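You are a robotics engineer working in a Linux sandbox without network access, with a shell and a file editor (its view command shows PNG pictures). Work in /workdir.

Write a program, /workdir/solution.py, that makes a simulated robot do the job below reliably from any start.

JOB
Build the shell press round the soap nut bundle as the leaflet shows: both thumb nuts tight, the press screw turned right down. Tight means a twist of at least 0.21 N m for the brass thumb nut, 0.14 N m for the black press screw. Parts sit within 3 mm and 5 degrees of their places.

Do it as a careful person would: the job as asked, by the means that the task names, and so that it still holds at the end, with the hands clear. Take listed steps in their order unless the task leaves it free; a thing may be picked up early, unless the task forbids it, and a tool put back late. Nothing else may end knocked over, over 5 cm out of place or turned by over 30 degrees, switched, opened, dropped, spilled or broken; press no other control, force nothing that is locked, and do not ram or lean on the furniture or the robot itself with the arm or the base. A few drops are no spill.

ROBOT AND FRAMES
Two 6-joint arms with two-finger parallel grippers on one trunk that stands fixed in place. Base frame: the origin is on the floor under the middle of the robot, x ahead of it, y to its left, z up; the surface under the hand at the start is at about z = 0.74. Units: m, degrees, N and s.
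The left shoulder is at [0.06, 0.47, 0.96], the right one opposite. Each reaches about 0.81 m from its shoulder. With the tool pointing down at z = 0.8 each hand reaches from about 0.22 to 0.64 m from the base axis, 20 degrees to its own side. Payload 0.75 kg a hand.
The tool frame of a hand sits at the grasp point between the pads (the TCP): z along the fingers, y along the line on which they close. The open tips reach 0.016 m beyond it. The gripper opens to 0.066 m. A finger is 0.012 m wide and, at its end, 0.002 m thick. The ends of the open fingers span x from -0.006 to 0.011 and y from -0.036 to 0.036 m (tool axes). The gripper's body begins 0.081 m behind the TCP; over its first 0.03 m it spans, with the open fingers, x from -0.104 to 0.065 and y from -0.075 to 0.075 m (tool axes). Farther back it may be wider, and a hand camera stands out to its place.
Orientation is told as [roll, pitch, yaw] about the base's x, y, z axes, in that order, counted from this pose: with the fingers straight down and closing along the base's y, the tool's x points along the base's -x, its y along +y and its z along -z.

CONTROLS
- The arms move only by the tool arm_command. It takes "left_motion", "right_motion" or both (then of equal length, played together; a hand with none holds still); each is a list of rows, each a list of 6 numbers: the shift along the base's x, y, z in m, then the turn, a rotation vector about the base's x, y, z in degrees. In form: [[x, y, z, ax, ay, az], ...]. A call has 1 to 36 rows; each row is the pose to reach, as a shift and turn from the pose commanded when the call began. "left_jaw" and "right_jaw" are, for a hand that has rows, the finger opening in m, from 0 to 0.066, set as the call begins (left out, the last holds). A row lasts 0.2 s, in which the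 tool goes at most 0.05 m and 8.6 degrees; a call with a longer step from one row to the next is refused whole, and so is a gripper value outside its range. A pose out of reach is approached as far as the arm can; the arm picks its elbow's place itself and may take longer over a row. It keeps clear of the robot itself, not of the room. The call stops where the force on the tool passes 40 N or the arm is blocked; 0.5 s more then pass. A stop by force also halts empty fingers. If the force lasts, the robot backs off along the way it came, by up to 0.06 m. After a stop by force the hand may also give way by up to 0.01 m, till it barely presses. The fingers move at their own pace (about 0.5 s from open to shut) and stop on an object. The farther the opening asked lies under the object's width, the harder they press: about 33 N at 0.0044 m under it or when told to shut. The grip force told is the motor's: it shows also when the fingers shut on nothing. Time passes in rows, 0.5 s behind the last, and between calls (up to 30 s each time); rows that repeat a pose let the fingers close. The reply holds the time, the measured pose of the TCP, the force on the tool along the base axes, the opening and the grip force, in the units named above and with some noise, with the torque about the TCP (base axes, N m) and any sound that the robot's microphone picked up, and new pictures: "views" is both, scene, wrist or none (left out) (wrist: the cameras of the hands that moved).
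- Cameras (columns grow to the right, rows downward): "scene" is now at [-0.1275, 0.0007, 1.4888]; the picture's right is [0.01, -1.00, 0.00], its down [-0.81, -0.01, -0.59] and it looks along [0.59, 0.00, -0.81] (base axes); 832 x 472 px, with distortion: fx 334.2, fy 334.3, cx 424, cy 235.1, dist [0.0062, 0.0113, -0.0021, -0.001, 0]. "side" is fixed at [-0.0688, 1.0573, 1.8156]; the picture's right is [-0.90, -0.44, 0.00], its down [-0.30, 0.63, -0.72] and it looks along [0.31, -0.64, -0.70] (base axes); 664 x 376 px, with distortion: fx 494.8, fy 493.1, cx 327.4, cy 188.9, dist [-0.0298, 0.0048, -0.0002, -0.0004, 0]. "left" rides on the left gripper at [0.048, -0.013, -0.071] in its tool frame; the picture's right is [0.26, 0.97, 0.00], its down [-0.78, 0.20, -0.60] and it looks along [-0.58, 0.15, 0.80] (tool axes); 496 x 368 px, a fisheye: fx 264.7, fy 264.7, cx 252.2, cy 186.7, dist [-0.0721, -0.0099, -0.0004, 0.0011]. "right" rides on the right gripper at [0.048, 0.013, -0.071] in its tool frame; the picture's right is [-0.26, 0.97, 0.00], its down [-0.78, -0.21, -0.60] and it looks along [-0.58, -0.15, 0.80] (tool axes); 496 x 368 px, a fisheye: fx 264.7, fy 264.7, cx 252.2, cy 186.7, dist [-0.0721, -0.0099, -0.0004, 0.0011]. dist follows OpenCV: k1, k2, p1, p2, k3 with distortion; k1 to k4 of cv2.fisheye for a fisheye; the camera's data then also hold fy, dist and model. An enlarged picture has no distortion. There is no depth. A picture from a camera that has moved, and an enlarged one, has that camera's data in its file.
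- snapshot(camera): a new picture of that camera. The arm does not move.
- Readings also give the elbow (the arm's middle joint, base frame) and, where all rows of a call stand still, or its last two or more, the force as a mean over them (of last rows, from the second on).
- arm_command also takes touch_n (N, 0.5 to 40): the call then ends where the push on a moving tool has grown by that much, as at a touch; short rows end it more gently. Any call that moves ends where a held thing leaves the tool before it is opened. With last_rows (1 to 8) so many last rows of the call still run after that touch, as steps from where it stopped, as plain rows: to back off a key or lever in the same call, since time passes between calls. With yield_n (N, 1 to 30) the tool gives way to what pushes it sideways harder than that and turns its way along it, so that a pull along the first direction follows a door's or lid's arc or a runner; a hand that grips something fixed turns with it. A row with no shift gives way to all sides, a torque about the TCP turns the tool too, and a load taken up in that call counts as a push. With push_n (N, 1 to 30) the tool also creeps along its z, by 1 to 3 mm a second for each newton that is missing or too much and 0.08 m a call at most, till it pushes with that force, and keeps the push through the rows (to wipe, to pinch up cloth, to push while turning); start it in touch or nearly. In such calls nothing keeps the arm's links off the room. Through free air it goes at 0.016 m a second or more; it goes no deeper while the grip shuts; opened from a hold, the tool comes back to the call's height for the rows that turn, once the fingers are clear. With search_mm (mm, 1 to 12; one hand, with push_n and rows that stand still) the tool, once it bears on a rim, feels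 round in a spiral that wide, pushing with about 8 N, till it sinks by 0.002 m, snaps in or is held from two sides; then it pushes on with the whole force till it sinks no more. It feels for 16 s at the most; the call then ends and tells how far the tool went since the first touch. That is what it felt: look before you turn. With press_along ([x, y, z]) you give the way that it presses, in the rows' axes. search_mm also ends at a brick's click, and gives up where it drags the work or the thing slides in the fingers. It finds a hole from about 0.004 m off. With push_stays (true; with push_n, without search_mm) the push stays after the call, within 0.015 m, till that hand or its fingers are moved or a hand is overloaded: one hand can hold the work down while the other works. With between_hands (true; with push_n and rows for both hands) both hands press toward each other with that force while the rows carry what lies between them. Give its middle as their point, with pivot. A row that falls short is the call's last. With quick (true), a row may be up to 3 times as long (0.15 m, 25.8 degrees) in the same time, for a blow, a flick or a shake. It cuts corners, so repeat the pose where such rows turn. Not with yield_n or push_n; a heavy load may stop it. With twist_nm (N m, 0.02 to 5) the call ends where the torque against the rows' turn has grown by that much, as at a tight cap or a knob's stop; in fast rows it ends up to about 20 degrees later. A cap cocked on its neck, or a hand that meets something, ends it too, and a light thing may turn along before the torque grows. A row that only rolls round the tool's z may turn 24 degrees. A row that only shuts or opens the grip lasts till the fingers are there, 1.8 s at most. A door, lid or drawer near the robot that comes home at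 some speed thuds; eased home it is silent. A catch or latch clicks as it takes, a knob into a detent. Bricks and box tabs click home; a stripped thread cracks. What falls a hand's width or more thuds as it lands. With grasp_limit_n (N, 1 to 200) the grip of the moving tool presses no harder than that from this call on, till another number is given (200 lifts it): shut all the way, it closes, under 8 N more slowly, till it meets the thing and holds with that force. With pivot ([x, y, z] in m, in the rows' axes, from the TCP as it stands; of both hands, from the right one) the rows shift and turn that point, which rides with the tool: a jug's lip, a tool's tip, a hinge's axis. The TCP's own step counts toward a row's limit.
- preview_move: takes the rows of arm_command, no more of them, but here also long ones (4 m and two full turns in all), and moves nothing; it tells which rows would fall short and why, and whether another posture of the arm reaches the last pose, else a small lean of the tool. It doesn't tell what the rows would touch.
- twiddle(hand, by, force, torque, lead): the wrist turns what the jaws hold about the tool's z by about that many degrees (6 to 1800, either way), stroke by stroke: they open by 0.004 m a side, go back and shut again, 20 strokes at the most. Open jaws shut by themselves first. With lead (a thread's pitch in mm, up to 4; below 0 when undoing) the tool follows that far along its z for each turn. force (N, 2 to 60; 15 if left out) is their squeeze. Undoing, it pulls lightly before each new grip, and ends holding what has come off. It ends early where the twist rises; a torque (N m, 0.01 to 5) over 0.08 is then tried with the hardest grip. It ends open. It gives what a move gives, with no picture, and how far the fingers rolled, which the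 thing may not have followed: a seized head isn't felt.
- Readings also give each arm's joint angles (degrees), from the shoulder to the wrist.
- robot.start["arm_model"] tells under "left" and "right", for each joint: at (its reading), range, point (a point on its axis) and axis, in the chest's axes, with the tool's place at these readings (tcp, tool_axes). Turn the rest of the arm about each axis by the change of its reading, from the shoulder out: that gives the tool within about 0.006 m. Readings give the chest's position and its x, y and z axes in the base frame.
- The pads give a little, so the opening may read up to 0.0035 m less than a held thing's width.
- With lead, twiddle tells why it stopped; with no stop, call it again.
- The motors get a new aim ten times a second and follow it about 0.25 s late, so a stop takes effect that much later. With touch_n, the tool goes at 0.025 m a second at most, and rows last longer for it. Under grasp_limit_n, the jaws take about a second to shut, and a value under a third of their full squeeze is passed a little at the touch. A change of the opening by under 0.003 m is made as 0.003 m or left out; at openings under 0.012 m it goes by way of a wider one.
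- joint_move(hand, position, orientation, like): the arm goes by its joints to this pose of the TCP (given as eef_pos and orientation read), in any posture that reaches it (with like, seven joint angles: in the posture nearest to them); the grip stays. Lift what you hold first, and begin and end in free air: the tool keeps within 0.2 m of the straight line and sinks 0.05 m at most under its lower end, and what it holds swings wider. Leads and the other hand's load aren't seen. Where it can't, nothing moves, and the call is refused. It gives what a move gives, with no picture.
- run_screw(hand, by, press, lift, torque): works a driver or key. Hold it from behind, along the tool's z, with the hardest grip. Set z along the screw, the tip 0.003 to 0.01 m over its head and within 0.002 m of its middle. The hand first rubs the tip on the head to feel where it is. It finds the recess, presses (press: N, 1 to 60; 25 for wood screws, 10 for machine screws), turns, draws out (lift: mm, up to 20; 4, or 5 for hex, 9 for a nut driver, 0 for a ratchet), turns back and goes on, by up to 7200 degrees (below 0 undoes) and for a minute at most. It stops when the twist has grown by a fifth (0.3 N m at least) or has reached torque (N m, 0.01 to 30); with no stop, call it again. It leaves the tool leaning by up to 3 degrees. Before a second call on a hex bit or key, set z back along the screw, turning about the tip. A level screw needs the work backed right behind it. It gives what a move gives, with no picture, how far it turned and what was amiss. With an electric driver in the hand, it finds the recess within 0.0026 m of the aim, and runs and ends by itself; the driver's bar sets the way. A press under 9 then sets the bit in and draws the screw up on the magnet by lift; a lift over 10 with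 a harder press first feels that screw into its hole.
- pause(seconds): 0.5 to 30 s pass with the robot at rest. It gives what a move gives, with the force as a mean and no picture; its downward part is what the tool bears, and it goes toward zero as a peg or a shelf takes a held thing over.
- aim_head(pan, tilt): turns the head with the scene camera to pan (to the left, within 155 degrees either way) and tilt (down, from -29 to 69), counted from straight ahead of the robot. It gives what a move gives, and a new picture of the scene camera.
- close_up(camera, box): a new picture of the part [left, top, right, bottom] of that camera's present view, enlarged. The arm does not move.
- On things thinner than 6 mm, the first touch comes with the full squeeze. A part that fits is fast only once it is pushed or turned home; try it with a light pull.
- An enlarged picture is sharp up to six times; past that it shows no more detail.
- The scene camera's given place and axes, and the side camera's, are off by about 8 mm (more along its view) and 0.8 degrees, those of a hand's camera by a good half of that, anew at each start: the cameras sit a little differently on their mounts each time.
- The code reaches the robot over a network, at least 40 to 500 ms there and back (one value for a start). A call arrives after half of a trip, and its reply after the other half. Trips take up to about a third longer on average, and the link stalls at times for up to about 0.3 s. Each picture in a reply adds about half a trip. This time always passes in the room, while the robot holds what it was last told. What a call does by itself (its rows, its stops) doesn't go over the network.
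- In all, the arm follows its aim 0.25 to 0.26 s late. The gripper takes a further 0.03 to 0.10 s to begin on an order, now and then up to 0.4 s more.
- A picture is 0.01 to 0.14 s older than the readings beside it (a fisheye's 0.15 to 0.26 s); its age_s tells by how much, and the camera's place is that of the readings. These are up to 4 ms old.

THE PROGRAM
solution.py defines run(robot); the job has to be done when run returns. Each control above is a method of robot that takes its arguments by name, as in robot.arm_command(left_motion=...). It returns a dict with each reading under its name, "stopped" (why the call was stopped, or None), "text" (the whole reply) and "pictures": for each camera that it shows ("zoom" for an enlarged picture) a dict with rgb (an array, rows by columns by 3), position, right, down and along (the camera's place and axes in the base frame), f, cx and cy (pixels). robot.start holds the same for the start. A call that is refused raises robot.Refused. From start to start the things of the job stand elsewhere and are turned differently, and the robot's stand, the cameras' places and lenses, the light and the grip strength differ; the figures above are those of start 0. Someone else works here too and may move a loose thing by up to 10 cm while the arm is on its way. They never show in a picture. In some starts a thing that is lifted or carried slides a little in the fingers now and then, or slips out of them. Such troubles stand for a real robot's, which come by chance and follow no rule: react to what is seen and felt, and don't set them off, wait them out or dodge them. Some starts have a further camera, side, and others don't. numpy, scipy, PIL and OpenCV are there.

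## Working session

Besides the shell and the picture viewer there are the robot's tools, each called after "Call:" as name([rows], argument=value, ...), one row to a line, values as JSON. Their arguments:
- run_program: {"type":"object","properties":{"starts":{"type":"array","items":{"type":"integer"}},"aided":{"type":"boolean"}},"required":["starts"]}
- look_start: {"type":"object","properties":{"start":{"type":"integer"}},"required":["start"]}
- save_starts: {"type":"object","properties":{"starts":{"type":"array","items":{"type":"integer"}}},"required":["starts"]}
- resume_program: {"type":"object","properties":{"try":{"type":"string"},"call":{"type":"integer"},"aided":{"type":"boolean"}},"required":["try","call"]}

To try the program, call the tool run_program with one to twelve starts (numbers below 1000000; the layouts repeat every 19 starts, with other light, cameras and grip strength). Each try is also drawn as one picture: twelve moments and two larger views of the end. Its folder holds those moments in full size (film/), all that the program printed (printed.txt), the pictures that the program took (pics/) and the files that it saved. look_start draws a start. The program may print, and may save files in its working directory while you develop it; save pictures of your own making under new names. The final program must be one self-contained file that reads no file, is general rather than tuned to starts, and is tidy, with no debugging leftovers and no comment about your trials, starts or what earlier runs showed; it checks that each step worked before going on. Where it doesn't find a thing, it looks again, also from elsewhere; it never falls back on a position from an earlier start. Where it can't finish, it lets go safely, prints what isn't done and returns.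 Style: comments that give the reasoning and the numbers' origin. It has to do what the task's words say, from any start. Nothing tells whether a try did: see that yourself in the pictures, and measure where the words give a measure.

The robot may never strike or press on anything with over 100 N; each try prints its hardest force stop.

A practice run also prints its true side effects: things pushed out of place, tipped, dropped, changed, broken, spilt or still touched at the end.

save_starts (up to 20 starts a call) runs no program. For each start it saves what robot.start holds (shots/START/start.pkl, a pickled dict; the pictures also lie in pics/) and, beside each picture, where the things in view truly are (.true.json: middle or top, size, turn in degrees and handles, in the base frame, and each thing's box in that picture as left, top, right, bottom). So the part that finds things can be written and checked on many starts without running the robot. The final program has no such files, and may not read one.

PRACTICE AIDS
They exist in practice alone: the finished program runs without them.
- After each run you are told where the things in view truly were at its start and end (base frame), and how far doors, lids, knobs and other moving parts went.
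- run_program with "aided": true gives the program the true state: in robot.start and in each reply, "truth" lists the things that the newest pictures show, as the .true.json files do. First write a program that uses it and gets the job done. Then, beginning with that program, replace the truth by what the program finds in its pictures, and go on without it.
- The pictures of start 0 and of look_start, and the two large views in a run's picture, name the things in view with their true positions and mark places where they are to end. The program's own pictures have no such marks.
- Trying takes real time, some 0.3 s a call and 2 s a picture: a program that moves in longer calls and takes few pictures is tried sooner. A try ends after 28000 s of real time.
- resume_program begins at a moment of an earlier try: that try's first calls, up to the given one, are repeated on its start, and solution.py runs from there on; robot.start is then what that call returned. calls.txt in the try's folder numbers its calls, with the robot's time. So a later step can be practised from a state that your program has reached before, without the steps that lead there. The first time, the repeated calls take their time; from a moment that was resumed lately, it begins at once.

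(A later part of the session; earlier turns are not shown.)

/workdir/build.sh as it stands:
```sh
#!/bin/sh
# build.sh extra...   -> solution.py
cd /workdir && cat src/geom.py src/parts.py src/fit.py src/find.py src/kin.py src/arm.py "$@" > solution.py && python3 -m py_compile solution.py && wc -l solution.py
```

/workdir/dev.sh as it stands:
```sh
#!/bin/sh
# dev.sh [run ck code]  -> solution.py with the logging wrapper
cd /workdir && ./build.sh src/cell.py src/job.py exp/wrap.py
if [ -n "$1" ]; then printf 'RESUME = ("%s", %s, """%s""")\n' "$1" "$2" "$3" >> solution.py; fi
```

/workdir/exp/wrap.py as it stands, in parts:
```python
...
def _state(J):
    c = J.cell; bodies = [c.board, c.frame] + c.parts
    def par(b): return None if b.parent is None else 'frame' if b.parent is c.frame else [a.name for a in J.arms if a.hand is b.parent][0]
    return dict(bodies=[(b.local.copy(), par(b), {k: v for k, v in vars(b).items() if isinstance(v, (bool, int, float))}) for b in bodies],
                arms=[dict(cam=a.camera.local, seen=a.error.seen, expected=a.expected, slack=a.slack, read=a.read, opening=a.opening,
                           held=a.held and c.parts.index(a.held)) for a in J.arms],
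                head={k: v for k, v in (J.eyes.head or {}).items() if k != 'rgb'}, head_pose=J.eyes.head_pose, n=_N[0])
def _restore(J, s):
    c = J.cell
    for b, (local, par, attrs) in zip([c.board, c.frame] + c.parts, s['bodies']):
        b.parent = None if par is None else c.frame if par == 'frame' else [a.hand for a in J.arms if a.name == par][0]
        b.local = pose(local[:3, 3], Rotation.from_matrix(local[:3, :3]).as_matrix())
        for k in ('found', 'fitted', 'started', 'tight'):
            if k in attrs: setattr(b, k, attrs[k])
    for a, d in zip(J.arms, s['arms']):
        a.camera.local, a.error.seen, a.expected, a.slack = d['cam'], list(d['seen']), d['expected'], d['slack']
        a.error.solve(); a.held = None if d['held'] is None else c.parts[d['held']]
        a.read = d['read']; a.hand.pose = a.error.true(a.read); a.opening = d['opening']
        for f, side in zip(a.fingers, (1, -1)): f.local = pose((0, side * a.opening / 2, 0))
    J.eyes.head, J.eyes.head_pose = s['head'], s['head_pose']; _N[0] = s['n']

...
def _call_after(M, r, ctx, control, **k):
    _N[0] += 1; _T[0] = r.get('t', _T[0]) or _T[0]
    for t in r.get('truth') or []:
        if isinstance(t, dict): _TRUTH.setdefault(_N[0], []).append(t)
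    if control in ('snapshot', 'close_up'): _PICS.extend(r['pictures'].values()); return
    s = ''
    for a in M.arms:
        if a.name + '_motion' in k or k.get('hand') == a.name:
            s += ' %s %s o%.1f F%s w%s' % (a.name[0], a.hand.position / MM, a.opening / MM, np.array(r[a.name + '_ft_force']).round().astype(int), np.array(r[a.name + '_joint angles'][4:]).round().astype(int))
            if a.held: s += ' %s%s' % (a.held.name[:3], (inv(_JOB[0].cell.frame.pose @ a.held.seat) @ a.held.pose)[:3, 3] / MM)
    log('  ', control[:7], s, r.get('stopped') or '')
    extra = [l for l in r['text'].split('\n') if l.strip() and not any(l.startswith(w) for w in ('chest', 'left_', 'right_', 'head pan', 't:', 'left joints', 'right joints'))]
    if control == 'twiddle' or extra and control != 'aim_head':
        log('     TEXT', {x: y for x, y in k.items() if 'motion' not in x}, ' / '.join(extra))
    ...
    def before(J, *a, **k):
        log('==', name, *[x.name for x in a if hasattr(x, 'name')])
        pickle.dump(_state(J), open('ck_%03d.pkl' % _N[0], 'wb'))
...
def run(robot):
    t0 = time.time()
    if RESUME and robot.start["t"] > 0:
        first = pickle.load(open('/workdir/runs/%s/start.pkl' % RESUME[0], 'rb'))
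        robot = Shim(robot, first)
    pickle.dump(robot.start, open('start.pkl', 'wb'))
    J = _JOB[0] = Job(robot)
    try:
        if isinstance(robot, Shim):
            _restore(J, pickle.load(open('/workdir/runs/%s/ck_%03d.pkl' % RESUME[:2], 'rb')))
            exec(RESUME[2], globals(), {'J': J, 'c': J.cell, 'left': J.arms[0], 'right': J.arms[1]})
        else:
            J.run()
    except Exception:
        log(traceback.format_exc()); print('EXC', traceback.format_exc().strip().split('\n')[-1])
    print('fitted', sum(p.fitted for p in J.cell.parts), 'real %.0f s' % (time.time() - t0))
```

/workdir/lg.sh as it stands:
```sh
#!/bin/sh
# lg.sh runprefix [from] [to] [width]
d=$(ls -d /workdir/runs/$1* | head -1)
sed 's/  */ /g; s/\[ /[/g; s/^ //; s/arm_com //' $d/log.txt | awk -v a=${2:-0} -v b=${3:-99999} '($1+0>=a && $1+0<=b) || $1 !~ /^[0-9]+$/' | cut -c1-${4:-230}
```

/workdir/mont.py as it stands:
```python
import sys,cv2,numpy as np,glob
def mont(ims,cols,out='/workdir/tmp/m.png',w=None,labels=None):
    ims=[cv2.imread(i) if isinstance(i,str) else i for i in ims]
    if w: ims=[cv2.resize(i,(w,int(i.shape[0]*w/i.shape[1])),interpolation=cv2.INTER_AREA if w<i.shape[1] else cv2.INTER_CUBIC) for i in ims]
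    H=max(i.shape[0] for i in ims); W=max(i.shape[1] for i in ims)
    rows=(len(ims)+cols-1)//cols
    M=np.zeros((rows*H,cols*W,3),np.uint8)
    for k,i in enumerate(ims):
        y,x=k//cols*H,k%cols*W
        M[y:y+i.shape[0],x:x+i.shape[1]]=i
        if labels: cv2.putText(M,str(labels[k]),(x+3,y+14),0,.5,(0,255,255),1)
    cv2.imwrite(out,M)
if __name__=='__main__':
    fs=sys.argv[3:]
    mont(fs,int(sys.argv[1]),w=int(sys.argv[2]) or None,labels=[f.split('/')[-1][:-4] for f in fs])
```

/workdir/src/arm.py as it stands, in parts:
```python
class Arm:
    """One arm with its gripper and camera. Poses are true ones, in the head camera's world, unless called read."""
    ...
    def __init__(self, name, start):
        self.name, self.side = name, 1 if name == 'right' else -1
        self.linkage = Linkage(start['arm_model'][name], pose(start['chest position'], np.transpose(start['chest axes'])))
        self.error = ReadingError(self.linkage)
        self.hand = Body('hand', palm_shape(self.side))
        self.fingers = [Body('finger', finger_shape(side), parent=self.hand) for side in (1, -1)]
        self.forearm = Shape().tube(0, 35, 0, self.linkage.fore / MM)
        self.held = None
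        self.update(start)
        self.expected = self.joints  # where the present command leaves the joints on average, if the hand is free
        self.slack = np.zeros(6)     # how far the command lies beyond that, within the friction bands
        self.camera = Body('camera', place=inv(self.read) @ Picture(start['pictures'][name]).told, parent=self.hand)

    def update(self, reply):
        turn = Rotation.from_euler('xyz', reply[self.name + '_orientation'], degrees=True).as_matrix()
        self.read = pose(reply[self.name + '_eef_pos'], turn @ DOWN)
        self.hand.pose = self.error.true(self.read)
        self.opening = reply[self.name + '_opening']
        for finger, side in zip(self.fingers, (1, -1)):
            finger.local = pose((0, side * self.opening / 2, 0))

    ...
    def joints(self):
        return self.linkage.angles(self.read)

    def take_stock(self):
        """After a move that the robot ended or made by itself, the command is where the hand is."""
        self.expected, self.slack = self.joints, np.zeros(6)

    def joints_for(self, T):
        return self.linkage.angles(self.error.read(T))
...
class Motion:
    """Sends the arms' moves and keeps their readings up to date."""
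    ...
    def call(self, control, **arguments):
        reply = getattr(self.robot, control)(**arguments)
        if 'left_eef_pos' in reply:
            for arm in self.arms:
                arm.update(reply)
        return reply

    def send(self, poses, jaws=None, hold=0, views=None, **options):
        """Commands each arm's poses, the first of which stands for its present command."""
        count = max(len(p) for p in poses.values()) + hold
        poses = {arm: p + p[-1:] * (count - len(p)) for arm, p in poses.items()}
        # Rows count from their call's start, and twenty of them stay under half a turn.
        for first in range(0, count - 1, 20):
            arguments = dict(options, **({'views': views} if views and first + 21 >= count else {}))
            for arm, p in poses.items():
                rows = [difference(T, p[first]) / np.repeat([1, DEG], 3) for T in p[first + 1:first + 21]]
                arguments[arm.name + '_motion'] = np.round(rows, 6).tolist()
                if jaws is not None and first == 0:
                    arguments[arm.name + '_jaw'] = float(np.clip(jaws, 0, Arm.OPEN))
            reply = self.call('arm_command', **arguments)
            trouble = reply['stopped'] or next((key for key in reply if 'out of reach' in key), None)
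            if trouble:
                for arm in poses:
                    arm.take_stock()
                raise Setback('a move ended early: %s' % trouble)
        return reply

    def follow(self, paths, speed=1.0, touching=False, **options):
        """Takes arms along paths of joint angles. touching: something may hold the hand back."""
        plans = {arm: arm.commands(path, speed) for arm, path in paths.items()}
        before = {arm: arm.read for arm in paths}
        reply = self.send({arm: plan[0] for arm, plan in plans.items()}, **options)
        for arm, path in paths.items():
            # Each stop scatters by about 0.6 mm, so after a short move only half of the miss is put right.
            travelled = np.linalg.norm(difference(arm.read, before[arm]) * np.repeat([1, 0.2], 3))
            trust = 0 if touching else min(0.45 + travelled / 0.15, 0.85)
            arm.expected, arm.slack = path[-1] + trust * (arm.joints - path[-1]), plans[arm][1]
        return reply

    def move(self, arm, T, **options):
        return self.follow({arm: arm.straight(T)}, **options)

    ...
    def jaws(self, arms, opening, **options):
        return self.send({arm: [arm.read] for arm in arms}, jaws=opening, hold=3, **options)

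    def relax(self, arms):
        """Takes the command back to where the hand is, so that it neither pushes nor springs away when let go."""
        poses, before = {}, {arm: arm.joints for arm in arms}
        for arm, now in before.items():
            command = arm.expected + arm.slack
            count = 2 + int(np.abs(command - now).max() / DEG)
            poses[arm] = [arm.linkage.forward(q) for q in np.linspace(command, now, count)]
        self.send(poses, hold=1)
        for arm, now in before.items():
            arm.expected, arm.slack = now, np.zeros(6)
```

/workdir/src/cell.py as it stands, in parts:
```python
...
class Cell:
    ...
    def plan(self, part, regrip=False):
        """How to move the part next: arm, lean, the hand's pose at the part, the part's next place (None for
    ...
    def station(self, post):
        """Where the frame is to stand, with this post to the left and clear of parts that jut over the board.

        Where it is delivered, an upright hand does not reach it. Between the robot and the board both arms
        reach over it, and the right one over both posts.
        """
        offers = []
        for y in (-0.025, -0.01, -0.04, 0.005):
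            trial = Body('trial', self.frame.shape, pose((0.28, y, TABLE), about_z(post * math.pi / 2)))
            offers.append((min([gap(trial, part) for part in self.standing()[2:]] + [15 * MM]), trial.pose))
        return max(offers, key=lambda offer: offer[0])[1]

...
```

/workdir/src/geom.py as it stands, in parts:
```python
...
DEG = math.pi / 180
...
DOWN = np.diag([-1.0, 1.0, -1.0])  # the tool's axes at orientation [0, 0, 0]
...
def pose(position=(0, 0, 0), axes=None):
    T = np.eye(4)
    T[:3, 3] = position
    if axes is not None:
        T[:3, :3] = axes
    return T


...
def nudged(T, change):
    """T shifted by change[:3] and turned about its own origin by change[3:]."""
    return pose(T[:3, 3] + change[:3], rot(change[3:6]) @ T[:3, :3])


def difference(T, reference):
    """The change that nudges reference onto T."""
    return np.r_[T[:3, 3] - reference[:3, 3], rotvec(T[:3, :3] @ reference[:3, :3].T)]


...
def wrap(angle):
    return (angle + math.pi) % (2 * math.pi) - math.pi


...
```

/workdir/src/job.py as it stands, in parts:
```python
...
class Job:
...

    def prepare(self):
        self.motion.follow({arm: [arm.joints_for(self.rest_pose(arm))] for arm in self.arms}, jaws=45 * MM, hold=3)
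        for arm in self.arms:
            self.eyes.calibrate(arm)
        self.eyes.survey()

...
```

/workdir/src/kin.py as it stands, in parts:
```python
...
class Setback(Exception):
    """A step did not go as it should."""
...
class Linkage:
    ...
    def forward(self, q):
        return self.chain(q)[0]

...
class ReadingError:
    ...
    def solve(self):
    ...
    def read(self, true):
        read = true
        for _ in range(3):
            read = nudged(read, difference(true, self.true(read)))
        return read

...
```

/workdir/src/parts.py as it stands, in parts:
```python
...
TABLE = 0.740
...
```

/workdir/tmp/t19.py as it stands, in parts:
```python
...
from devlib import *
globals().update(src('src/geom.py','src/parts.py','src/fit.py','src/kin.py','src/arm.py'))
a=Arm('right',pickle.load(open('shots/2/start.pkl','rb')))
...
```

```bash
cd /workdir && ./lg.sh 021 218 280 330 | grep "^[0-9]"; python3 mont.py 2 700 $(ls runs/021_start0/looks/*.jpg | tail -6)
```

```text
218 450 r [437.9 -299. 779.9] o53.8 F[-1 -2 1] w[3 50 -57] 
218 450 settled [0.7 -0.4 0.4] rot [0. 0. 0.1]
219 452 r [437.8 -299.3 772.3] o53.8 F[0 0 1] w[3 50 -57] 
219 452 settled [1.1 -0.5 0.2] rot [-0.1 0.2 0.1]
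220 454 r [437.6 -299.1 772.1] o29.7 F[-1 -2 4] w[3 50 -57] 
221 456 r [435.2 -300.3 800. ] o29.7 F[2 2 -7] w[3 54 -56] bri[-268.8 -148.1 -89.8] 
221 456 == insert right
222 461 r [290.8 -27.2 946.3] o29.7 F[-4 -8 -6] w[-3 98 -30] bri[0.2 -2.5 56.6] 
223 463 r [291.6 -26.9 923.7] o29.7 F[-1 0 -2] w[-3 94 -30] bri[0.5 -3.3 34. ] 
225 463 LOOK r d[-2.7 -0.5 1.8 -0.1 1.1 0.7] sup 0.91/128 | bridge sup 0.97/219 d[0.2 -0.2 0.5 0.1 -0.1 -0. ] 
226 467 r [288.7 -27.9 910.8] o29.7 F[5 10 -3] w[-3 91 -29] bri[-0.2 -0.8 20.7] 
227 469 r [288.1 -28. 912.7] o29.7 F[4 10 -4] w[-3 91 -28] bri[-0.1 -0.2 22.5] 
228 471 r [288.6 -27.6 916.1] o29.7 F[4 6 -4] w[-3 91 -28] bri[0.3 -0.7 25.9] 
228 471 settled [-0.3 -0.7 -0.6] rot [0.1 -0.1 -0.2]
230 471 LOOK r d[0.4 -0.2 0.8 0.2 0.1 0. ] sup 0.88/133 | bridge sup 0.97/216 d[-0.1 0. 0. 0.1 -0. -0. ] 
231 474 r [288.8 -28.4 916.3] o29.7 F[3 5 -4] w[-3 91 -28] bri[-0.2 -1. 26. ] 
232 476 r [288.8 -28.6 916.2] o29.7 F[3 5 -3] w[-3 91 -28] bri[-0.4 -1. 25.9] 
233 478 r [288.5 -27.7 916.9] o29.7 F[2 3 -2] w[-3 91 -28] bri[0.5 -0.7 26.6] 
233 478 settled [-0.2 -0.6 -2.3] rot [0.3 -0. -0. ]
234 480 r [287.1 -28.2 903.8] o29.7 F[-2 -3 -3] w[-3 89 -28] bri[-0.2 0.8 13.5] 
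235 482 r [287.4 -28.2 889.4] o29.7 F[1 1 6] w[-3 87 -28] bri[-0.2 0.5 -0.9] 
235 482 == release right
236 484 r [287.3 -28.2 889.5] o29.7 F[0 0 -4] w[-3 87 -28] bri[-0.1 0.6 -0.8] 
237 485 r [287.6 -29. 890.2] o43.7 F[0 -2 -2] w[-3 87 -28] 
238 488 r [289.7 -24.7 920.7] o43.7 F[0 1 -2] w[-3 93 -28] 
238 488 == check_seated right bridge
240 488 LOOK r d[0.1 1. 0.5 -0.2 0. -0.1] sup 0.91/458 | bridge sup 0.95/256 d[-0. 0.4 0.2 -0.4 -0.1 -0.1] [287.1 -29.9 869.8] t0.4 y89.4 seat[-0. 0.8 -0.6] t0.4
240 488 == fit nut
240 488 PLAN nut right 0 None
240 488 == pick right nut
241 495 r [510.1 -302. 819.1] o51.8 F[1 1 2] w[0 63 -2] 
243 495 LOOK r d[-0.1 -0.5 1.3 0.3 0.4 0.9] sup 0.80/235 | nut sup 0.95/93 d[-0.1 0.7 -0.9 -0. 0. 0. ] [513.5 -302.2 746.9] t0.0
244 499 r [511. -300.8 776.3] o51.8 F[-4 -2 2] w[1 59 -2] 
246 499 LOOK r d[0.2 -0.5 1. 0.2 0.4 0.2] sup 0.88/243 | nut sup 0.94/93 d[-0.8 -0. 0.4 -0. -0. 0. ] [512.7 -302.2 747.4] t0.0
247 502 r [514.8 -300.9 774.1] o51.8 F[0 -1 1] w[1 57 -2] 
247 502 settled [-1.5 0.5 -0.7] rot [0.2 -0.4 -0.2]
248 503 r [514.6 -301.9 770.3] o51.8 F[0 0 2] w[1 57 -2] 
249 505 r [513.8 -302.5 769. ] o51.8 F[2 0 1] w[0 57 -2] 
250 507 r [513.4 -302.6 769.6] o51.8 F[0 0 1] w[0 57 -2] 
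250 507 settled [0.5 -0.7 0.8] rot [-0.1 0.1 -0.2]
251 509 r [513.2 -301.8 769.4] o26.6 F[-1 0 4] w[1 57 -2] 
252 511 r [512.1 -302.7 800.8] o26.6 F[1 1 -3] w[1 62 -2] nut[-336.8 -226.6 -103.5] 
252 511 == insert right
253 516 r [369.8 -28.7 950.8] o26.6 F[-4 -7 -2] w[0 96 2] nut[-64.7 -81.7 46.4] 
254 519 r [294. 38.1 930.1] o26.6 F[0 0 1] w[0 96 3] nut[1.6 -5.5 25.7] 
256 519 LOOK r d[-0.2 0.5 -0.4 -0. 0.1 0. ] sup 0.84/385 | nut sup 0.95/82 d[-0.1 0.1 0.2 0.1 -0.2 -0. ] 
257 522 r [290.4 35.7 913.2] o26.6 F[5 12 0] w[0 93 3] nut[-1.2 -2.2 8.5] 
258 525 r [289.2 36.1 915.6] o26.6 F[4 10 1] w[0 94 3] nut[-0.8 -0.9 10.9] 
259 527 r [288.2 35.9 916.2] o26.6 F[6 12 0] w[0 94 3] nut[-1. 0.1 11.5] 
260 529 r [288.4 37. 922.1] o26.6 F[4 9 1] w[0 94 3] nut[0.3 -0.2 17.5] 
260 529 settled [-0.3 -0. -4.1] rot [0.1 -0.1 -0. ]
262 529 LOOK r d[-0.1 0.3 -0. -0.1 -0.1 0. ] sup 0.90/410 | nut sup 0.92/82 d[0. 0. -0. -0. -0. -0.] 
263 532 r [286.5 37.2 913.3] o26.6 F[3 5 0] w[1 93 3] nut[0.4 1.8 8.6] 
264 534 r [287.4 36.8 918.2] o26.6 F[3 5 0] w[1 94 3] nut[-0.1 0.9 13.5] 
264 534 settled [0.5 0.7 -1.1] rot [0. 0.2 0.1]
265 536 r [288.1 37.5 910.6] o26.6 F[3 6 3] w[0 92 3] nut[0.7 0.2 5.9] 
265 536 == screw_on right
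266 607 twiddle r [288.6 36.3 900.6] o63.3 F[-1 -1 0] w[1 91 175] nut[0.3 -0.1 -4.1] 
266 607 TEXT {'hand': 'right', 'by': 1080, 'torque': 0.3, 'lead': 1.25} fingers rolled: 423.0 / strokes: 8
267 610 r [291.1 35.3 928.4] o63.3 F[-4 -10 -2] w[1 97 175] 
267 610 == check_seated right nut
269 610 LOOK r d[-0.2 0. -0.2 -0. -0. 0. ] sup 0.82/582 | nut sup 0.96/92 d[-0. 0.7 7.9 -0. -1.6 0.1] [288.1 37.3 886.4] t0.6 seat[0.5 0.5 4. ] t0.6
269 610 !! SETBACK in check_seated : the nut does not sit right
269 610 Traceback (most recent call last):
```

View /workdir/tmp/m.png

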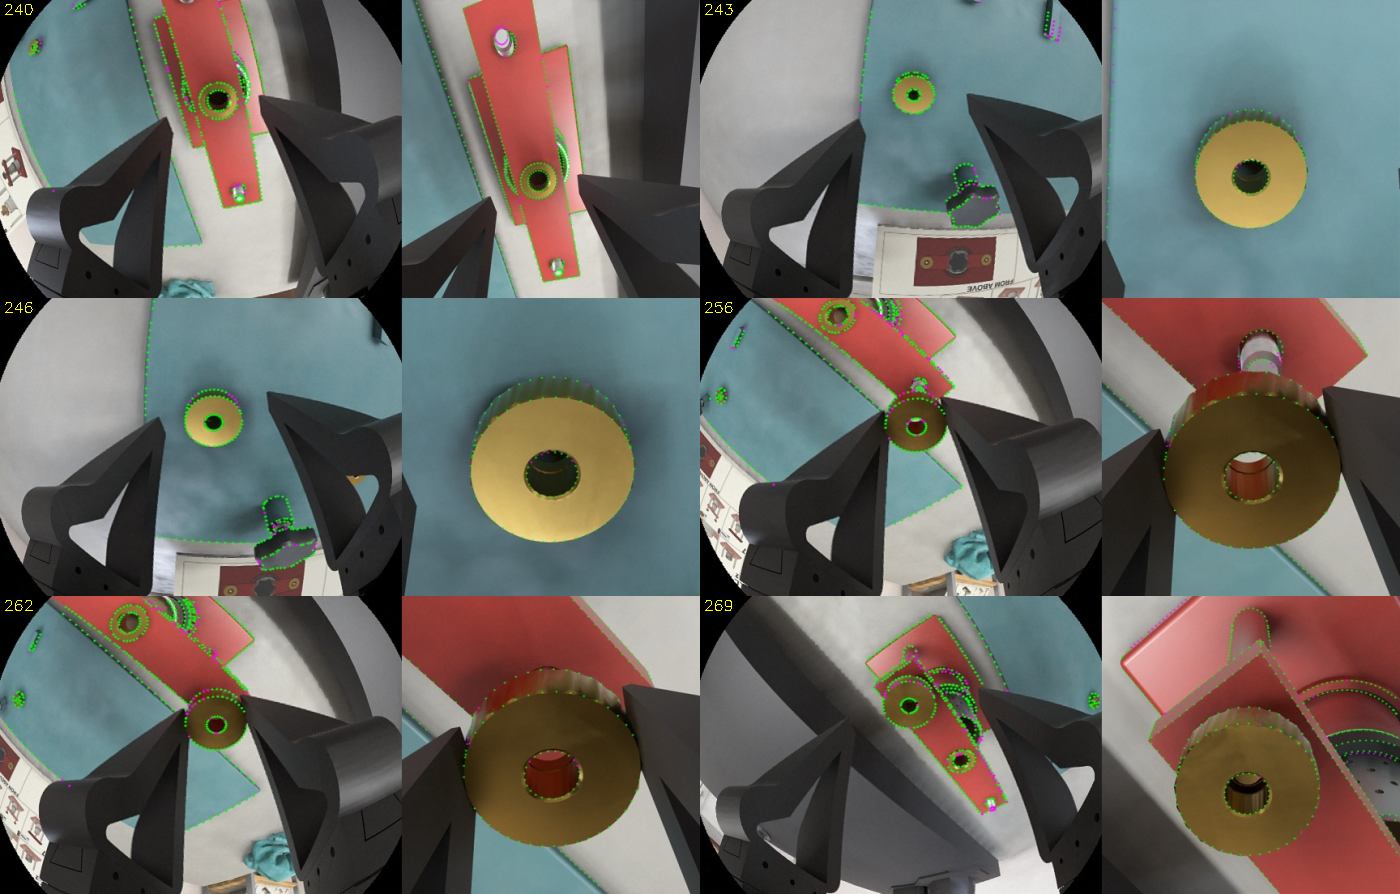

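```bash
cd /workdir && ./dev.sh 021_start0 265 "
M=J.motion; arm=right
def truth(tag):
    r=M.call('snapshot',camera='right')
    log(tag,[{k:v for k,v in t.items() if k not in ('box','size')} for t in r.get('truth',[]) if 'nut' in t['name'] and t['centre'][2]>.85 and 'brass' in t['name']])
truth('before')
M.relax([arm]); truth('relaxed')
for by in (90,360,720):
    r=M.call('twiddle',hand='right',by=by,lead=1.25,torque=0.3); log(r['text'].replace(chr(10),' / ')); truth(by)
"
```

```text
1933 solution.py
```

Call:
resume_program(try="021_start0", call=265, aided=true)

```text
start 0: the program ran to its end; ended at 536 s after 0 calls; force stops 0; side effects: press nut2 is still touched; picture: runs/022_start0/film.png
truly, at the start (base frame, m): red press frame middle [0.507, -0.031, 0.823], turned -78.0 degrees; drip cup middle [0.596, 0.12, 0.77], turned -92.0 degrees; black sieve plate middle [0.599, 0.269, 0.756], turned 139.0 degrees; press basket middle [0.506, 0.124, 0.772], turned -92.0 degrees; brown soap nut bundle middle [0.525, 0.282, 0.76], turned 97.0 degrees; wooden ram middle [0.499, 0.196, 0.763], turned 120.0 degrees; red press bridge middle [0.44, -0.286, 0.761], turned 76.0 degrees; brass thumb nut middle [0.544, -0.175, 0.755], turned -169.0 degrees; brass thumb nut middle [0.517, -0.289, 0.755], turned 112.0 degrees; black press screw middle [0.591, -0.23, 0.773], turned -92.0 degrees; teal t-shirt middle [0.511, 0.543, 0.772], its own corners (two of the hem, then the upper outer ends) [[0.515, 0.464, 0.741], [0.507, 0.536, 0.741], [0.609, 0.592, 0.741], [0.434, 0.488, 0.741]], the middle of its top edge [0.534, 0.627, 0.745], 20% lying open; teal parts board middle [0.519, -0.027, 0.755], turned -92.0 degrees
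truly, at the end (base frame, m): red press frame middle [0.29, -0.019, 0.815], turned -90.0 degrees; drip cup middle [0.29, -0.019, 0.778], turned -104.0 degrees; black sieve plate middle [0.29, -0.02, 0.802], turned 98.0 degrees; press basket middle [0.29, -0.02, 0.828], turned -113.0 degrees; wooden ram middle [0.289, -0.02, 0.849], turned 80.0 degrees; red press bridge middle [0.289, -0.019, 0.876], turned 90.0 degrees; brass thumb nut middle [0.543, -0.175, 0.755], turned -169.0 degrees; brass thumb nut middle [0.29, 0.047, 0.895], turned 152.0 degrees; black press screw middle [0.59, -0.23, 0.773], turned -92.0 degrees; teal parts board middle [0.519, -0.027, 0.755], turned -92.0 degrees; teal t-shirt middle [0.511, 0.543, 0.772], its own corners (two of the hem, then the upper outer ends) [[0.515, 0.464, 0.741], [0.507, 0.536, 0.741], [0.609, 0.592, 0.741], [0.434, 0.488, 0.741]], the middle of its top edge [0.534, 0.627, 0.745], 20% lying open
EXC NameError: name 'M' is not defined. Did you mean: 'MM'?
fitted 6 real 0 s
```

```bash
cd /workdir && sed -i "s/exec(RESUME\[2\], globals(), {'J': J, 'c': J.cell, 'left': J.arms\[0\], 'right': J.arms\[1\]})/exec(RESUME[2], {**globals(), 'J': J, 'c': J.cell, 'left': J.arms[0], 'right': J.arms[1], 'M': J.motion})/" exp/wrap.py && ./dev.sh 021_start0 265 "
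arm=right
def truth(tag):
    r=M.call('snapshot',camera='right')
    log(tag,[{k:v for k,v in t.items() if k not in ('box','size')} for t in r.get('truth',[]) if 'nut' in t['name'] and t['centre'][2]>.85 and 'brass' in t['name']])
truth('before')
M.relax([arm]); truth('relaxed')
for by in (90,360,720):
    r=M.call('twiddle',hand='right',by=by,lead=1.25,torque=0.3); log(r['text'].replace(chr(10),' / ')); truth(by)
"
```

```text
1933 solution.py
```

Call:
resume_program(try="021_start0", call=265, aided=true)

```text
start 0: the program ran to its end; ended at 640 s after 9 calls; force stops 0; side effects: none; picture: runs/023_start0/film.png
truly, at the start (base frame, m): red press frame middle [0.507, -0.031, 0.823], turned -78.0 degrees; drip cup middle [0.596, 0.12, 0.77], turned -92.0 degrees; black sieve plate middle [0.599, 0.269, 0.756], turned 139.0 degrees; press basket middle [0.506, 0.124, 0.772], turned -92.0 degrees; brown soap nut bundle middle [0.525, 0.282, 0.76], turned 97.0 degrees; wooden ram middle [0.499, 0.196, 0.763], turned 120.0 degrees; red press bridge middle [0.44, -0.286, 0.761], turned 76.0 degrees; brass thumb nut middle [0.544, -0.175, 0.755], turned -169.0 degrees; brass thumb nut middle [0.517, -0.289, 0.755], turned 112.0 degrees; black press screw middle [0.591, -0.23, 0.773], turned -92.0 degrees; teal t-shirt middle [0.511, 0.543, 0.772], its own corners (two of the hem, then the upper outer ends) [[0.515, 0.464, 0.741], [0.507, 0.536, 0.741], [0.609, 0.592, 0.741], [0.434, 0.488, 0.741]], the middle of its top edge [0.534, 0.627, 0.745], 20% lying open; teal parts board middle [0.519, -0.027, 0.755], turned -92.0 degrees
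truly, at the end (base frame, m): red press frame middle [0.29, -0.019, 0.815], turned -90.0 degrees; drip cup middle [0.29, -0.019, 0.778], turned -104.0 degrees; black sieve plate middle [0.29, -0.02, 0.802], turned 98.0 degrees; press basket middle [0.29, -0.02, 0.828], turned -113.0 degrees; wooden ram middle [0.29, -0.02, 0.849], turned 80.0 degrees; red press bridge middle [0.29, -0.019, 0.876], turned 90.0 degrees; brass thumb nut middle [0.543, -0.175, 0.755], turned -169.0 degrees; brass thumb nut middle [0.29, 0.047, 0.895], turned -118.0 degrees; black press screw middle [0.59, -0.23, 0.773], turned -92.0 degrees; teal parts board middle [0.519, -0.027, 0.755], turned -92.0 degrees; teal t-shirt middle [0.511, 0.543, 0.772], its own corners (two of the hem, then the upper outer ends) [[0.515, 0.464, 0.741], [0.507, 0.536, 0.741], [0.609, 0.592, 0.741], [0.434, 0.488, 0.741]], the middle of its top edge [0.534, 0.627, 0.745], 20% lying open
fitted 6 real 177 s
```

```bash
cd /workdir && ./lg.sh 023 218 280 1500 | sed 's/left_[a-z_ ]*: [^/]*\///g; s/chest[^/]*\///g'
```

```text
266 0 before [{'name': 'brass thumb nut', 'centre': [0.29, 0.047, 0.895], 'yaw': 152.0, 'tilt': 0, 'foot_top_z': [0.888, 0.902]}]
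267 538 r [288.5 37.4 910.4] o26.6 F[3 6 5] w[0 92 3] nut[0.6 -0.2 5.7] 
268 538 relaxed [{'name': 'brass thumb nut', 'centre': [0.29, 0.048, 0.895], 'yaw': 152.0, 'tilt': 0, 'foot_top_z': [0.888, 0.903]}]
269 546 twiddle r [288.4 37.3 910.5] o42.0 F[-2 -5 -1] w[0 92 93] nut[1.1 0.2 5.8] 
269 546 TEXT {'hand': 'right', 'by': 90, 'lead': 1.25, 'torque': 0.3} fingers rolled: 90.0 / strokes: 2
269 546 t: 546.2 /          right_eef_pos: [0.2926, 0.0426, 0.9105] / right_orientation: [-1.4, 0.3, -27.8] / right_ft_force: [-1.6, -4.6, -0.9] / right_mean force: [-2.51, -5.02, -1.78] / right_wrist_torque: [0.1, -0.09, 0.01] / right_opening: 0.042 / right_grip_force: 0.0 / right_joint angles: [65.5, 49.9, 0.0, 39.7, 0.4, 91.9, 93.3] / right_elbow: [0.171, -0.2258, 1.1079] /   head pan, tilt: [0.1, 54.0] / fingers rolled: 90.0 / strokes: 2
270 546 90 [{'name': 'brass thumb nut', 'centre': [0.29, 0.047, 0.895], 'yaw': 63.0, 'tilt': 0, 'foot_top_z': [0.888, 0.902]}]
271 578 twiddle r [288.3 37.2 909.1] o27.4 F[3 5 0] w[1 91 152] nut[1.3 0.1 4.4] the arm has no room for the strokes
271 578 TEXT {'hand': 'right', 'by': 360, 'lead': 1.25, 'torque': 0.3} fingers rolled: 77.0 / strokes: 4 / stopped: the arm has no room for the strokes
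271 578 t: 578.4 /         right_eef_pos: [0.2925, 0.0425, 0.9091] / right_orientation: [-1.3, -0.9, -87.0] / right_ft_force: [2.9, 4.6, -0.3] / right_wrist_torque: [-0.1, -0.06, 0.02] / right_opening: 0.0274 / right_grip_force: 13.0 / right_joint angles: [65.3, 49.8, 0.0, 40.2, 0.8, 91.4, 152.3] / right_elbow: [0.1719, -0.2272, 1.1077] /   head pan, tilt: [0.1, 54.0] / fingers rolled: 77.0 / strokes: 4 / stopped: the arm has no room for the strokes
272 578 360 [{'name': 'brass thumb nut', 'centre': [0.29, 0.047, 0.895], 'yaw': -13.0, 'tilt': 0, 'foot_top_z': [0.888, 0.902]}]
273 639 twiddle r [288.5 38. 915.6] o42.3 F[-2 -6 -2] w[1 92 175] nut[2.3 -0.3 10.9] 
273 639 TEXT {'hand': 'right', 'by': 720, 'lead': 1.25, 'torque': 0.3} fingers rolled: 116.0 / strokes: 4
273 639 t: 639.3 /          right_eef_pos: [0.2927, 0.0433, 0.9156] / right_orientation: [-0.9, -1.0, -109.5] / right_ft_force: [-2.4, -5.7, -1.6] / right_mean force: [-2.54, -5.61, -1.99] / right_wrist_torque: [0.08, -0.1, 0.0] / right_opening: 0.0423 / right_grip_force: 0.0 / right_joint angles: [65.3, 49.8, 0.0, 38.9, 0.8, 92.4, 174.8] / right_elbow: [0.1719, -0.2272, 1.1077] /   head pan, tilt: [0.1, 54.0] / fingers rolled: 116.0 / strokes: 4
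274 639 720 [{'name': 'brass thumb nut', 'centre': [0.29, 0.047, 0.895], 'yaw': -118.0, 'tilt': 0, 'foot_top_z': [0.888, 0.902]}]
```

```bash
cd /workdir && python3 - <<'E'
s=open('src/arm.py').read()
s=s.replace("""    def relax(self, arms):""","""    def roll(self, arm, angle, step, **options):
        \"\"\"Turns the hand by its last joint alone, by at most step a row. Returns whether the turn was stopped.\"\"\"
        axis = arm.linkage.forward(arm.expected + arm.slack)[:3, 2]
        turns = np.linspace(0, angle / DEG, 1 + min(math.ceil(abs(angle) / step), 36))[1:]
        reply = self.call('arm_command', **{arm.name + '_motion': np.outer(turns, np.r_[0, 0, 0, axis]).tolist()}, **options)
        if reply['stopped']:
            arm.take_stock()
        else:
            arm.expected = arm.expected + np.eye(6)[5] * angle
        return bool(reply['stopped'])

    def relax(self, arms):""")
s=s.replace("""        self.opening = reply[self.name + '_opening']
""","""        self.opening = reply[self.name + '_opening']
        self.twist = -np.dot(reply[self.name + '_wrist_torque'], self.read[:3, 2])  # against a clockwise turn
""")
open('src/arm.py','w').write(s)
s=open('exp/wrap.py').read()
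s=s.replace("""            if a.held: s +=""","""            if 'twist_nm' in k or 'grasp_limit_n' in k or abs(a.twist) > .08: s += ' tw%.2f g%.0f lag%.1f' % (a.twist, r[a.name + '_grip_force'], wrap(a.expected[5] - a.joints[5]) / DEG)
            if a.held: s +=""")
open('exp/wrap.py','w').write(s)
E
./dev.sh 021_start0 265 "
arm=right
def truth(tag):
    r=M.call('snapshot',camera='right')
    log(tag,[(t['centre'],t['yaw'],t['foot_top_z']) for t in r.get('truth',[]) if 'nut' in t['name'] and t['centre'][2]>.85 and 'brass' in t['name']])
M.relax([arm])
for n in range(8):
    st=M.roll(arm,160*DEG-arm.expected[5],23*DEG,twist_nm=0.1); truth(n)
    if st: break
    M.jaws([arm],0.038); M.roll(arm,-320*DEG,23*DEG); M.jaws([arm],0.0,grasp_limit_n=12); M.jaws([arm],0.0,grasp_limit_n=12)
for n in range(5):
    M.roll(arm,2*DEG,0.5*DEG,twist_nm=2); log('lag',(arm.expected[5]-arm.joints[5])/DEG)
truth('slip')
M.relax([arm]); M.jaws([arm],0.038);  M.roll(arm,-60*DEG,23*DEG); M.jaws([arm],0.0,grasp_limit_n=200)
for n in range(10):
    M.roll(arm,2*DEG,0.5*DEG,twist_nm=2); log('lag',(arm.expected[5]-arm.joints[5])/DEG)
truth('end')
"
```

```text
1946 solution.py
```

Call:
resume_program(try="021_start0", call=265, aided=true)

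```text
start 0: the program ran to its end; ended at 585 s after 30 calls; force stops 0; side effects: none; picture: runs/024_start0/film.png
truly, at the start (base frame, m): red press frame middle [0.507, -0.031, 0.823], turned -78.0 degrees; drip cup middle [0.596, 0.12, 0.77], turned -92.0 degrees; black sieve plate middle [0.599, 0.269, 0.756], turned 139.0 degrees; press basket middle [0.506, 0.124, 0.772], turned -92.0 degrees; brown soap nut bundle middle [0.525, 0.282, 0.76], turned 97.0 degrees; wooden ram middle [0.499, 0.196, 0.763], turned 120.0 degrees; red press bridge middle [0.44, -0.286, 0.761], turned 76.0 degrees; brass thumb nut middle [0.544, -0.175, 0.755], turned -169.0 degrees; brass thumb nut middle [0.517, -0.289, 0.755], turned 112.0 degrees; black press screw middle [0.591, -0.23, 0.773], turned -92.0 degrees; teal t-shirt middle [0.511, 0.543, 0.772], its own corners (two of the hem, then the upper outer ends) [[0.515, 0.464, 0.741], [0.507, 0.536, 0.741], [0.609, 0.592, 0.741], [0.434, 0.488, 0.741]], the middle of its top edge [0.534, 0.627, 0.745], 20% lying open; teal parts board middle [0.519, -0.027, 0.755], turned -92.0 degrees
truly, at the end (base frame, m): red press frame middle [0.29, -0.019, 0.815], turned -90.0 degrees; drip cup middle [0.29, -0.019, 0.778], turned -104.0 degrees; black sieve plate middle [0.29, -0.02, 0.802], turned 98.0 degrees; press basket middle [0.29, -0.02, 0.828], turned -113.0 degrees; wooden ram middle [0.289, -0.02, 0.849], turned 80.0 degrees; red press bridge middle [0.289, -0.019, 0.876], turned 90.0 degrees; brass thumb nut middle [0.543, -0.175, 0.755], turned -169.0 degrees; brass thumb nut middle [0.29, 0.047, 0.895], turned -24.0 degrees; black press screw middle [0.59, -0.23, 0.773],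 turned -92.0 degrees; teal parts board middle [0.519, -0.027, 0.755], turned -92.0 degrees; teal t-shirt middle [0.511, 0.543, 0.772], its own corners (two of the hem, then the upper outer ends) [[0.515, 0.464, 0.741], [0.507, 0.536, 0.741], [0.609, 0.592, 0.741], [0.434, 0.488, 0.741]], the middle of its top edge [0.534, 0.627, 0.745], 20% lying open
fitted 6 real 69 s
```

```bash
cd /workdir && ./lg.sh 024 218 330 250 | grep -v " lag [-0-9]"
```

```text
266 538 r [288.5 37.3 911. ] o26.6 F[2 5 1] w[0 92 3] nut[0.5 -0.2 6.3] 
267 540 r [288.3 37.9 910.6] o26.6 F[-2 -4 -7] w[0 100 159] tw0.06 g33 lag-156.1 nut[0.8 0.1 6. ] 
268 540 0 [([0.29, 0.047, 0.895], -3.0, [0.888, 0.902])]
269 542 r [288.3 38.3 909.3] o37.8 F[3 6 1] w[0 99 160] nut[1.2 0.1 4.7] 
270 546 r [289.5 36.5 916.3] o37.8 F[2 3 1] w[1 100 -160] nut[-0.3 -1. 11.6] 
271 548 r [288.5 37.9 917.5] o27.4 F[-4 -8 1] w[1 100 -160] tw0.00 g10 lag0.3 nut[1.1 0.1 12.8] 
272 550 r [288.6 37.9 917.5] o27.4 F[-3 -7 -1] w[1 100 -160] tw0.03 g10 lag0.3 nut[1.1 -0. 12.8] 
273 552 r [284.9 42.4 918.6] o0.0 F[3 5 2] w[2 98 -108] tw-0.01 g14 lag-51.7 nut[5.9 3.6 13.9] stopped in row 3 (right hand): the held thing left the tool; the commanded pose is now the measured one
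273 552 TEXT {'twist_nm': 0.1} stopped in row 3 (right hand): the held thing left the tool; the commanded pose is now the measured one
274 552 1 [([0.29, 0.047, 0.895], -24.0, [0.888, 0.902])]
275 554 r [284.8 42.1 918.5] o0.0 F[2 6 4] w[2 97 -107] tw-0.01 g14 lag-1.6 nut[5.6 3.7 13.8] 
276 556 r [284.8 42.3 922.5] o0.0 F[-3 -7 0] w[2 98 -105] tw0.00 g14 lag-1.6 nut[5.8 3.7 17.8] 
277 558 r [284.9 42.3 922.5] o0.0 F[-3 -6 -1] w[2 98 -103] tw0.00 g14 lag-1.4 nut[5.8 3.6 17.8] 
278 560 r [285.2 42.8 921.9] o0.0 F[-2 -5 0] w[2 98 -101] tw0.01 g13 lag-1.6 nut[6.3 3.3 17.2] 
279 561 r [285.2 42.8 921.8] o0.0 F[-3 -6 -1] w[2 98 -99] tw0.03 g13 lag-1.6 nut[6.3 3.3 17.1] 
280 561 slip [([0.29, 0.047, 0.895], -24.0, [0.888, 0.902])]
281 563 r [285. 42.6 925.2] o0.0 F[-4 -8 -1] w[2 99 -99] nut[6.2 3.5 20.5] 
282 565 r [285.1 42.6 925.3] o38.1 F[-4 -8 -2] w[2 99 -99] nut[6.2 3.4 20.6] 
283 566 r [284.5 42.6 925.6] o38.1 F[-4 -8 -1] w[3 99 -159] nut[6.7 4.6 20.9] 
284 568 r [284.9 42.4 922.9] o0.0 F[2 4 0] w[3 99 -159] tw0.03 g26 lag0.2 nut[6.4 4.2 18.2] 
285 570 r [284.9 42.5 925.5] o0.0 F[-2 -6 0] w[3 100 -157] tw0.00 g26 lag-1.7 nut[6.5 4.2 20.8] 
286 571 r [285. 42.6 925.5] o0.0 F[-4 -8 -1] w[3 100 -155] tw0.04 g26 lag-1.5 nut[6.6 4.1 20.8] 
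287 573 r [285. 42.7 926. ] o0.0 F[-3 -7 -1] w[3 100 -153] tw0.03 g26 lag-1.6 nut[6.7 4.1 21.3] 
288 575 r [285.1 42.8 926. ] o0.0 F[-2 -3 0] w[3 100 -151] tw0.03 g26 lag-1.5 nut[6.8 3.9 21.3] 
289 576 r [285.1 42.9 925.5] o0.0 F[1 1 2] w[3 99 -149] tw0.01 g26 lag-1.6 nut[6.9 3.9 20.8] 
290 578 r [284.8 41.6 919.1] o0.0 F[-2 -5 -1] w[3 99 -147] tw-0.04 g26 lag-1.5 nut[5.4 4.2 14.5] 
291 580 r [285.3 42.3 922.9] o0.0 F[-3 -6 0] w[3 99 -145] tw-0.00 g26 lag-1.3 nut[6.2 3.7 18.2] 
292 582 r [285.5 42.6 925.1] o0.0 F[-1 -2 0] w[3 99 -143] tw-0.04 g25 lag-1.5 nut[6.6 3.4 20.4] 
293 583 r [285.7 43.1 924.8] o0.0 F[1 2 2] w[3 99 -141] tw0.05 g26 lag-1.8 nut[7.1 3.2 20.1] 
294 585 r [285.3 42.7 920.5] o0.0 F[3 6 2] w[3 99 -139] tw0.06 g26 lag-1.5 nut[6.6 3.6 15.8] 
295 585 end [([0.29, 0.047, 0.895], -24.0, [0.888, 0.902])]
```

```bash
cd /workdir
python3 - <<'E'
s=open('src/arm.py').read()
s=s.replace("""        self.expected = self.joints  # where the present command leaves the joints on average, if the hand is free
""","""        self.command = self.read     # the pose that the robot has been told to hold
        self.expected = self.joints  # where that command leaves the joints on average, if the hand is free
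""")
s=s.replace("""        self.expected, self.slack = self.joints, np.zeros(6)

    def joints_for""","""        self.command, self.expected, self.slack = self.read, self.joints, np.zeros(6)

    def joints_for""")
s=s.replace('''After a move that the robot ended or made by itself, the command''','''After a move that the robot has ended, the command''')
s=s.replace("""        self.opening = reply[self.name + '_opening']
        self.twist""","""        self.angles = reply[self.name + '_joint angles']
        self.opening = reply[self.name + '_opening']
        self.twist""")
a=s.index("    def send(");b=s.index("    def follow(")
s=s[:a]+'''    def rows(self, rows, jaws=None, **options):
        """One call of arm_command; rows are changes of each arm's command. Returns why it ended early, if it did."""
        for arm, changes in rows.items():
            options[arm.name + '_motion'] = np.round(np.array(changes) / np.repeat([1, DEG], 3), 6).tolist()
            if jaws is not None:
                options[arm.name + '_jaw'] = float(np.clip(jaws, 0, Arm.OPEN))
        reply = self.call('arm_command', **options)
        trouble = reply['stopped'] or next((key for key in reply if 'out of reach' in key), None)
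        for arm, changes in rows.items():
            arm.command = nudged(arm.command, changes[-1])
            if trouble:
                arm.take_stock()
        return trouble

    def send(self, poses, jaws=None, hold=0, **options):
        """Commands each arm's poses. The first stands for its present command, from which it differs by the sag."""
        count = max(len(p) for p in poses.values()) + hold
        for arm, p in poses.items():
            sag = difference(arm.command, p[0])
            poses[arm] = [nudged(T, sag) for T in p + p[-1:] * (count - len(p))]
        # Rows count from their call's start, and twenty of them stay under half a turn.
        for first in range(1, count, 20):
            rows = {arm: [difference(T, arm.command) for T in p[first:first + 20]] for arm, p in poses.items()}
            trouble = self.rows(rows, jaws if first == 1 else None, **options)
            if trouble:
                raise Setback('a move ended early: %s' % trouble)

    def anchor(self, arm):
        """Commands the hand's present pose outright, so that the command is known whatever went before."""
        told = arm.read
        orientation = Rotation.from_matrix(told[:3, :3] @ DOWN).as_euler('xyz', degrees=True)
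        self.call('joint_move', hand=arm.name, position=told[:3, 3].tolist(), orientation=orientation.tolist(), like=arm.angles)
        arm.take_stock()
        arm.command = told

'''+s[b:]
s=s.replace("""        reply = self.send({arm: plan[0] for arm, plan in plans.items()}, **options)
""","""        self.send({arm: plan[0] for arm, plan in plans.items()}, **options)
""").replace("""plans[arm][1]
        return reply
""","""plans[arm][1]
""").replace("        return self.follow(","        self.follow(").replace("        return self.send(","        self.send(")
a=s.index("    def roll(");b=s.index("    def relax(")
s=s[:a]+'''    def roll(self, arm, angle, step, wait=0, **options):
        """Turns the hand by its last joint alone, by at most step a row, after so many rows at rest.
        Returns why the turn ended early, if it did."""
        turns = np.r_[[0] * wait, np.linspace(0, angle, 1 + math.ceil(abs(angle) / step))[1:]][:36]
        arm.expected = arm.expected + np.eye(6)[5] * turns[-1]
        return self.rows({arm: np.outer(turns, np.r_[0, 0, 0, arm.command[:3, 2]])}, **options)

'''+s[b:]
open('src/arm.py','w').write(s)
s=open('src/job.py').read()
s=s.replace("""    def prepare(self):
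""","""    def prepare(self):
        for arm in self.arms:
            self.motion.anchor(arm)
""")
open('src/job.py','w').write(s)
s=open('src/cell.py').read()
s=s.replace("for y in (-0.025, -0.01, -0.04, 0.005):","for y in (-0.04, -0.025, -0.055, -0.01):").replace("pose((0.28, y, TABLE)","pose((0.26, y, TABLE)")
open('src/cell.py','w').write(s)
s=open('exp/wrap.py').read()
s=s.replace("expected=a.expected, slack","command=a.command, expected=a.expected, slack")
s=s.replace("        a.error.solve();","        a.command = d.get('command', d['read']); a.error.solve();")
s=s.replace("wrap(a.expected[5] - a.joints[5]) / DEG)","wrap(a.expected[5] - a.joints[5]) / DEG)")
open('exp/wrap.py','w').write(s)
E
OMP_NUM_THREADS=1 DRAG=1 python3 tmp/t21.py $(seq 0 18); ./dev.sh 021_start0 265 "
arm=right
def truth(tag):
    r=M.call('snapshot',camera='right')
    log(tag,[(t['centre'],t['yaw'],t['foot_top_z']) for t in r.get('truth',[]) if 'nut' in t['name'] and t['centre'][2]>.85 and 'brass' in t['name']])
M.relax([arm]); M.anchor(arm); nut=arm.held; T0=arm.hand.pose
def regrip(back,limit):
    M.roll(arm,back,23*DEG,wait=3,jaws=0.040)
    T=pose(T0[:3,3]-UP*n*MM,swing(arm.hand.axis,-UP)@arm.hand.pose[:3,:3])
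    if np.linalg.norm((arm.hand.position-T[:3,3])/(1.5,1.5,2.5))>MM: J.settle(arm,T,(1.5,1.5,2.5))
    M.jaws([arm],0.0,grasp_limit_n=limit)
for n in range(8):
    st=M.roll(arm,160*DEG-arm.expected[5],23*DEG,twist_nm=0.1); truth(n)
    if st: break
    regrip(-320*DEG,12)
for k in range(4):
    M.roll(arm,3*DEG,0.5*DEG,twist_nm=2)
truth('slip')
M.relax([arm]); regrip(-60*DEG,200)
for k in range(8):
    M.roll(arm,2*DEG,0.5*DEG,twist_nm=2)
truth('end')
"
```

```text
0 ['l-1 h82 l37 a-12 r+1 h82 l24 a0 goal [1, 1, 1, 1, 1, 1, 1, 1] 1s', 'y-40']
1 ['l+1 h82 l30 a0 r-1 h70 l55 a12 goal [1, 0, 1, 1, 1, 1, 1, 0] 1s', 'y-40']
2 ['l-1 h82 l37 a-12 r+1 h82 l30 a12 goal [1, 1, 1, 1, 1, 1, 1, 1] 1s', 'y-40']
3 ['l-1 h70 l37 a-12 r+1 h82 l30 a12 goal [1, 1, 1, 1, 1, 1, 1, 0] 1s', 'y-40']
4 ['l-1 h82 l37 a-12 r+1 h82 l24 a0 goal [1, 1, 1, 1, 1, 1, 1, 1] 1s', 'y-40']
5 ['l-1 h82 l37 a-12 r+1 h82 l24 a0 goal [1, 1, 1, 1, 1, 1, 1, 1] 1s', 'y-40']
6 ['l-1 h82 l37 a-12 r+1 h82 l24 a0 goal [1, 1, 1, 1, 1, 1, 1, 1] 1s', 'y-40']
7 ['l-1 h82 l37 a-12 r+1 h82 l30 a12 goal [1, 1, 1, 1, 1, 1, 1, 1] 1s', 'y-40']
8 ['l+1 h70 l55 a-12 r-1 h82 l30 a12 goal [1, 0, 1, 1, 1, 1, 1, 0] 1s', 'y-40']
9 ['l-1 h82 l37 a-12 r+1 h82 l30 a12 goal [1, 1, 1, 1, 1, 1, 1, 1] 1s', 'y-40']
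10 ['l-1 h82 l45 a12 r+1 h82 l30 a12 goal [1, 1, 1, 1, 0, 0, 1, 0] 1s', 'y-40']
11 ['l-1 h82 l37 a-12 r+1 h82 l37 a12 goal [1, 1, 1, 1, 1, 0, 0, 0] 1s', 'y-40']
12 ['l-1 h70 l45 a12 r+1 h82 l30 a12 goal [1, 1, 1, 0, 0, 0, 0, 0] 1s', 'y-40']
13 ['l-1 h70 l45 a-12 r+1 h82 l30 a12 goal [1, 1, 1, 0, 0, 1, 1, 0] 1s', 'y-40']
14 ['l-1 h82 l37 a-12 r+1 h70 l45 a12 goal [1, 1, 0, 0, 1, 1, 1, 0] 1s', 'y-40']
15 ['l-1 h82 l37 a0 r+1 h82 l24 a0 goal [1, 1, 1, 1, 1, 1, 0, 0] 1s', 'y-40']
16 ['l-1 h82 l37 a-12 r+1 h82 l24 a0 goal [1, 1, 1, 1, 1, 1, 1, 1] 1s', 'y-40']
17 ['l+1 h82 l30 a0 r-1 h82 l30 a12 goal [1, 1, 1, 1, 1, 1, 1, 1] 1s', 'y-40']
18 ['l-1 h82 l37 a-12 r+1 h82 l24 a0 goal [1, 1, 1, 1, 1, 1, 1, 1] 1s', 'y-40']
1960 solution.py
```

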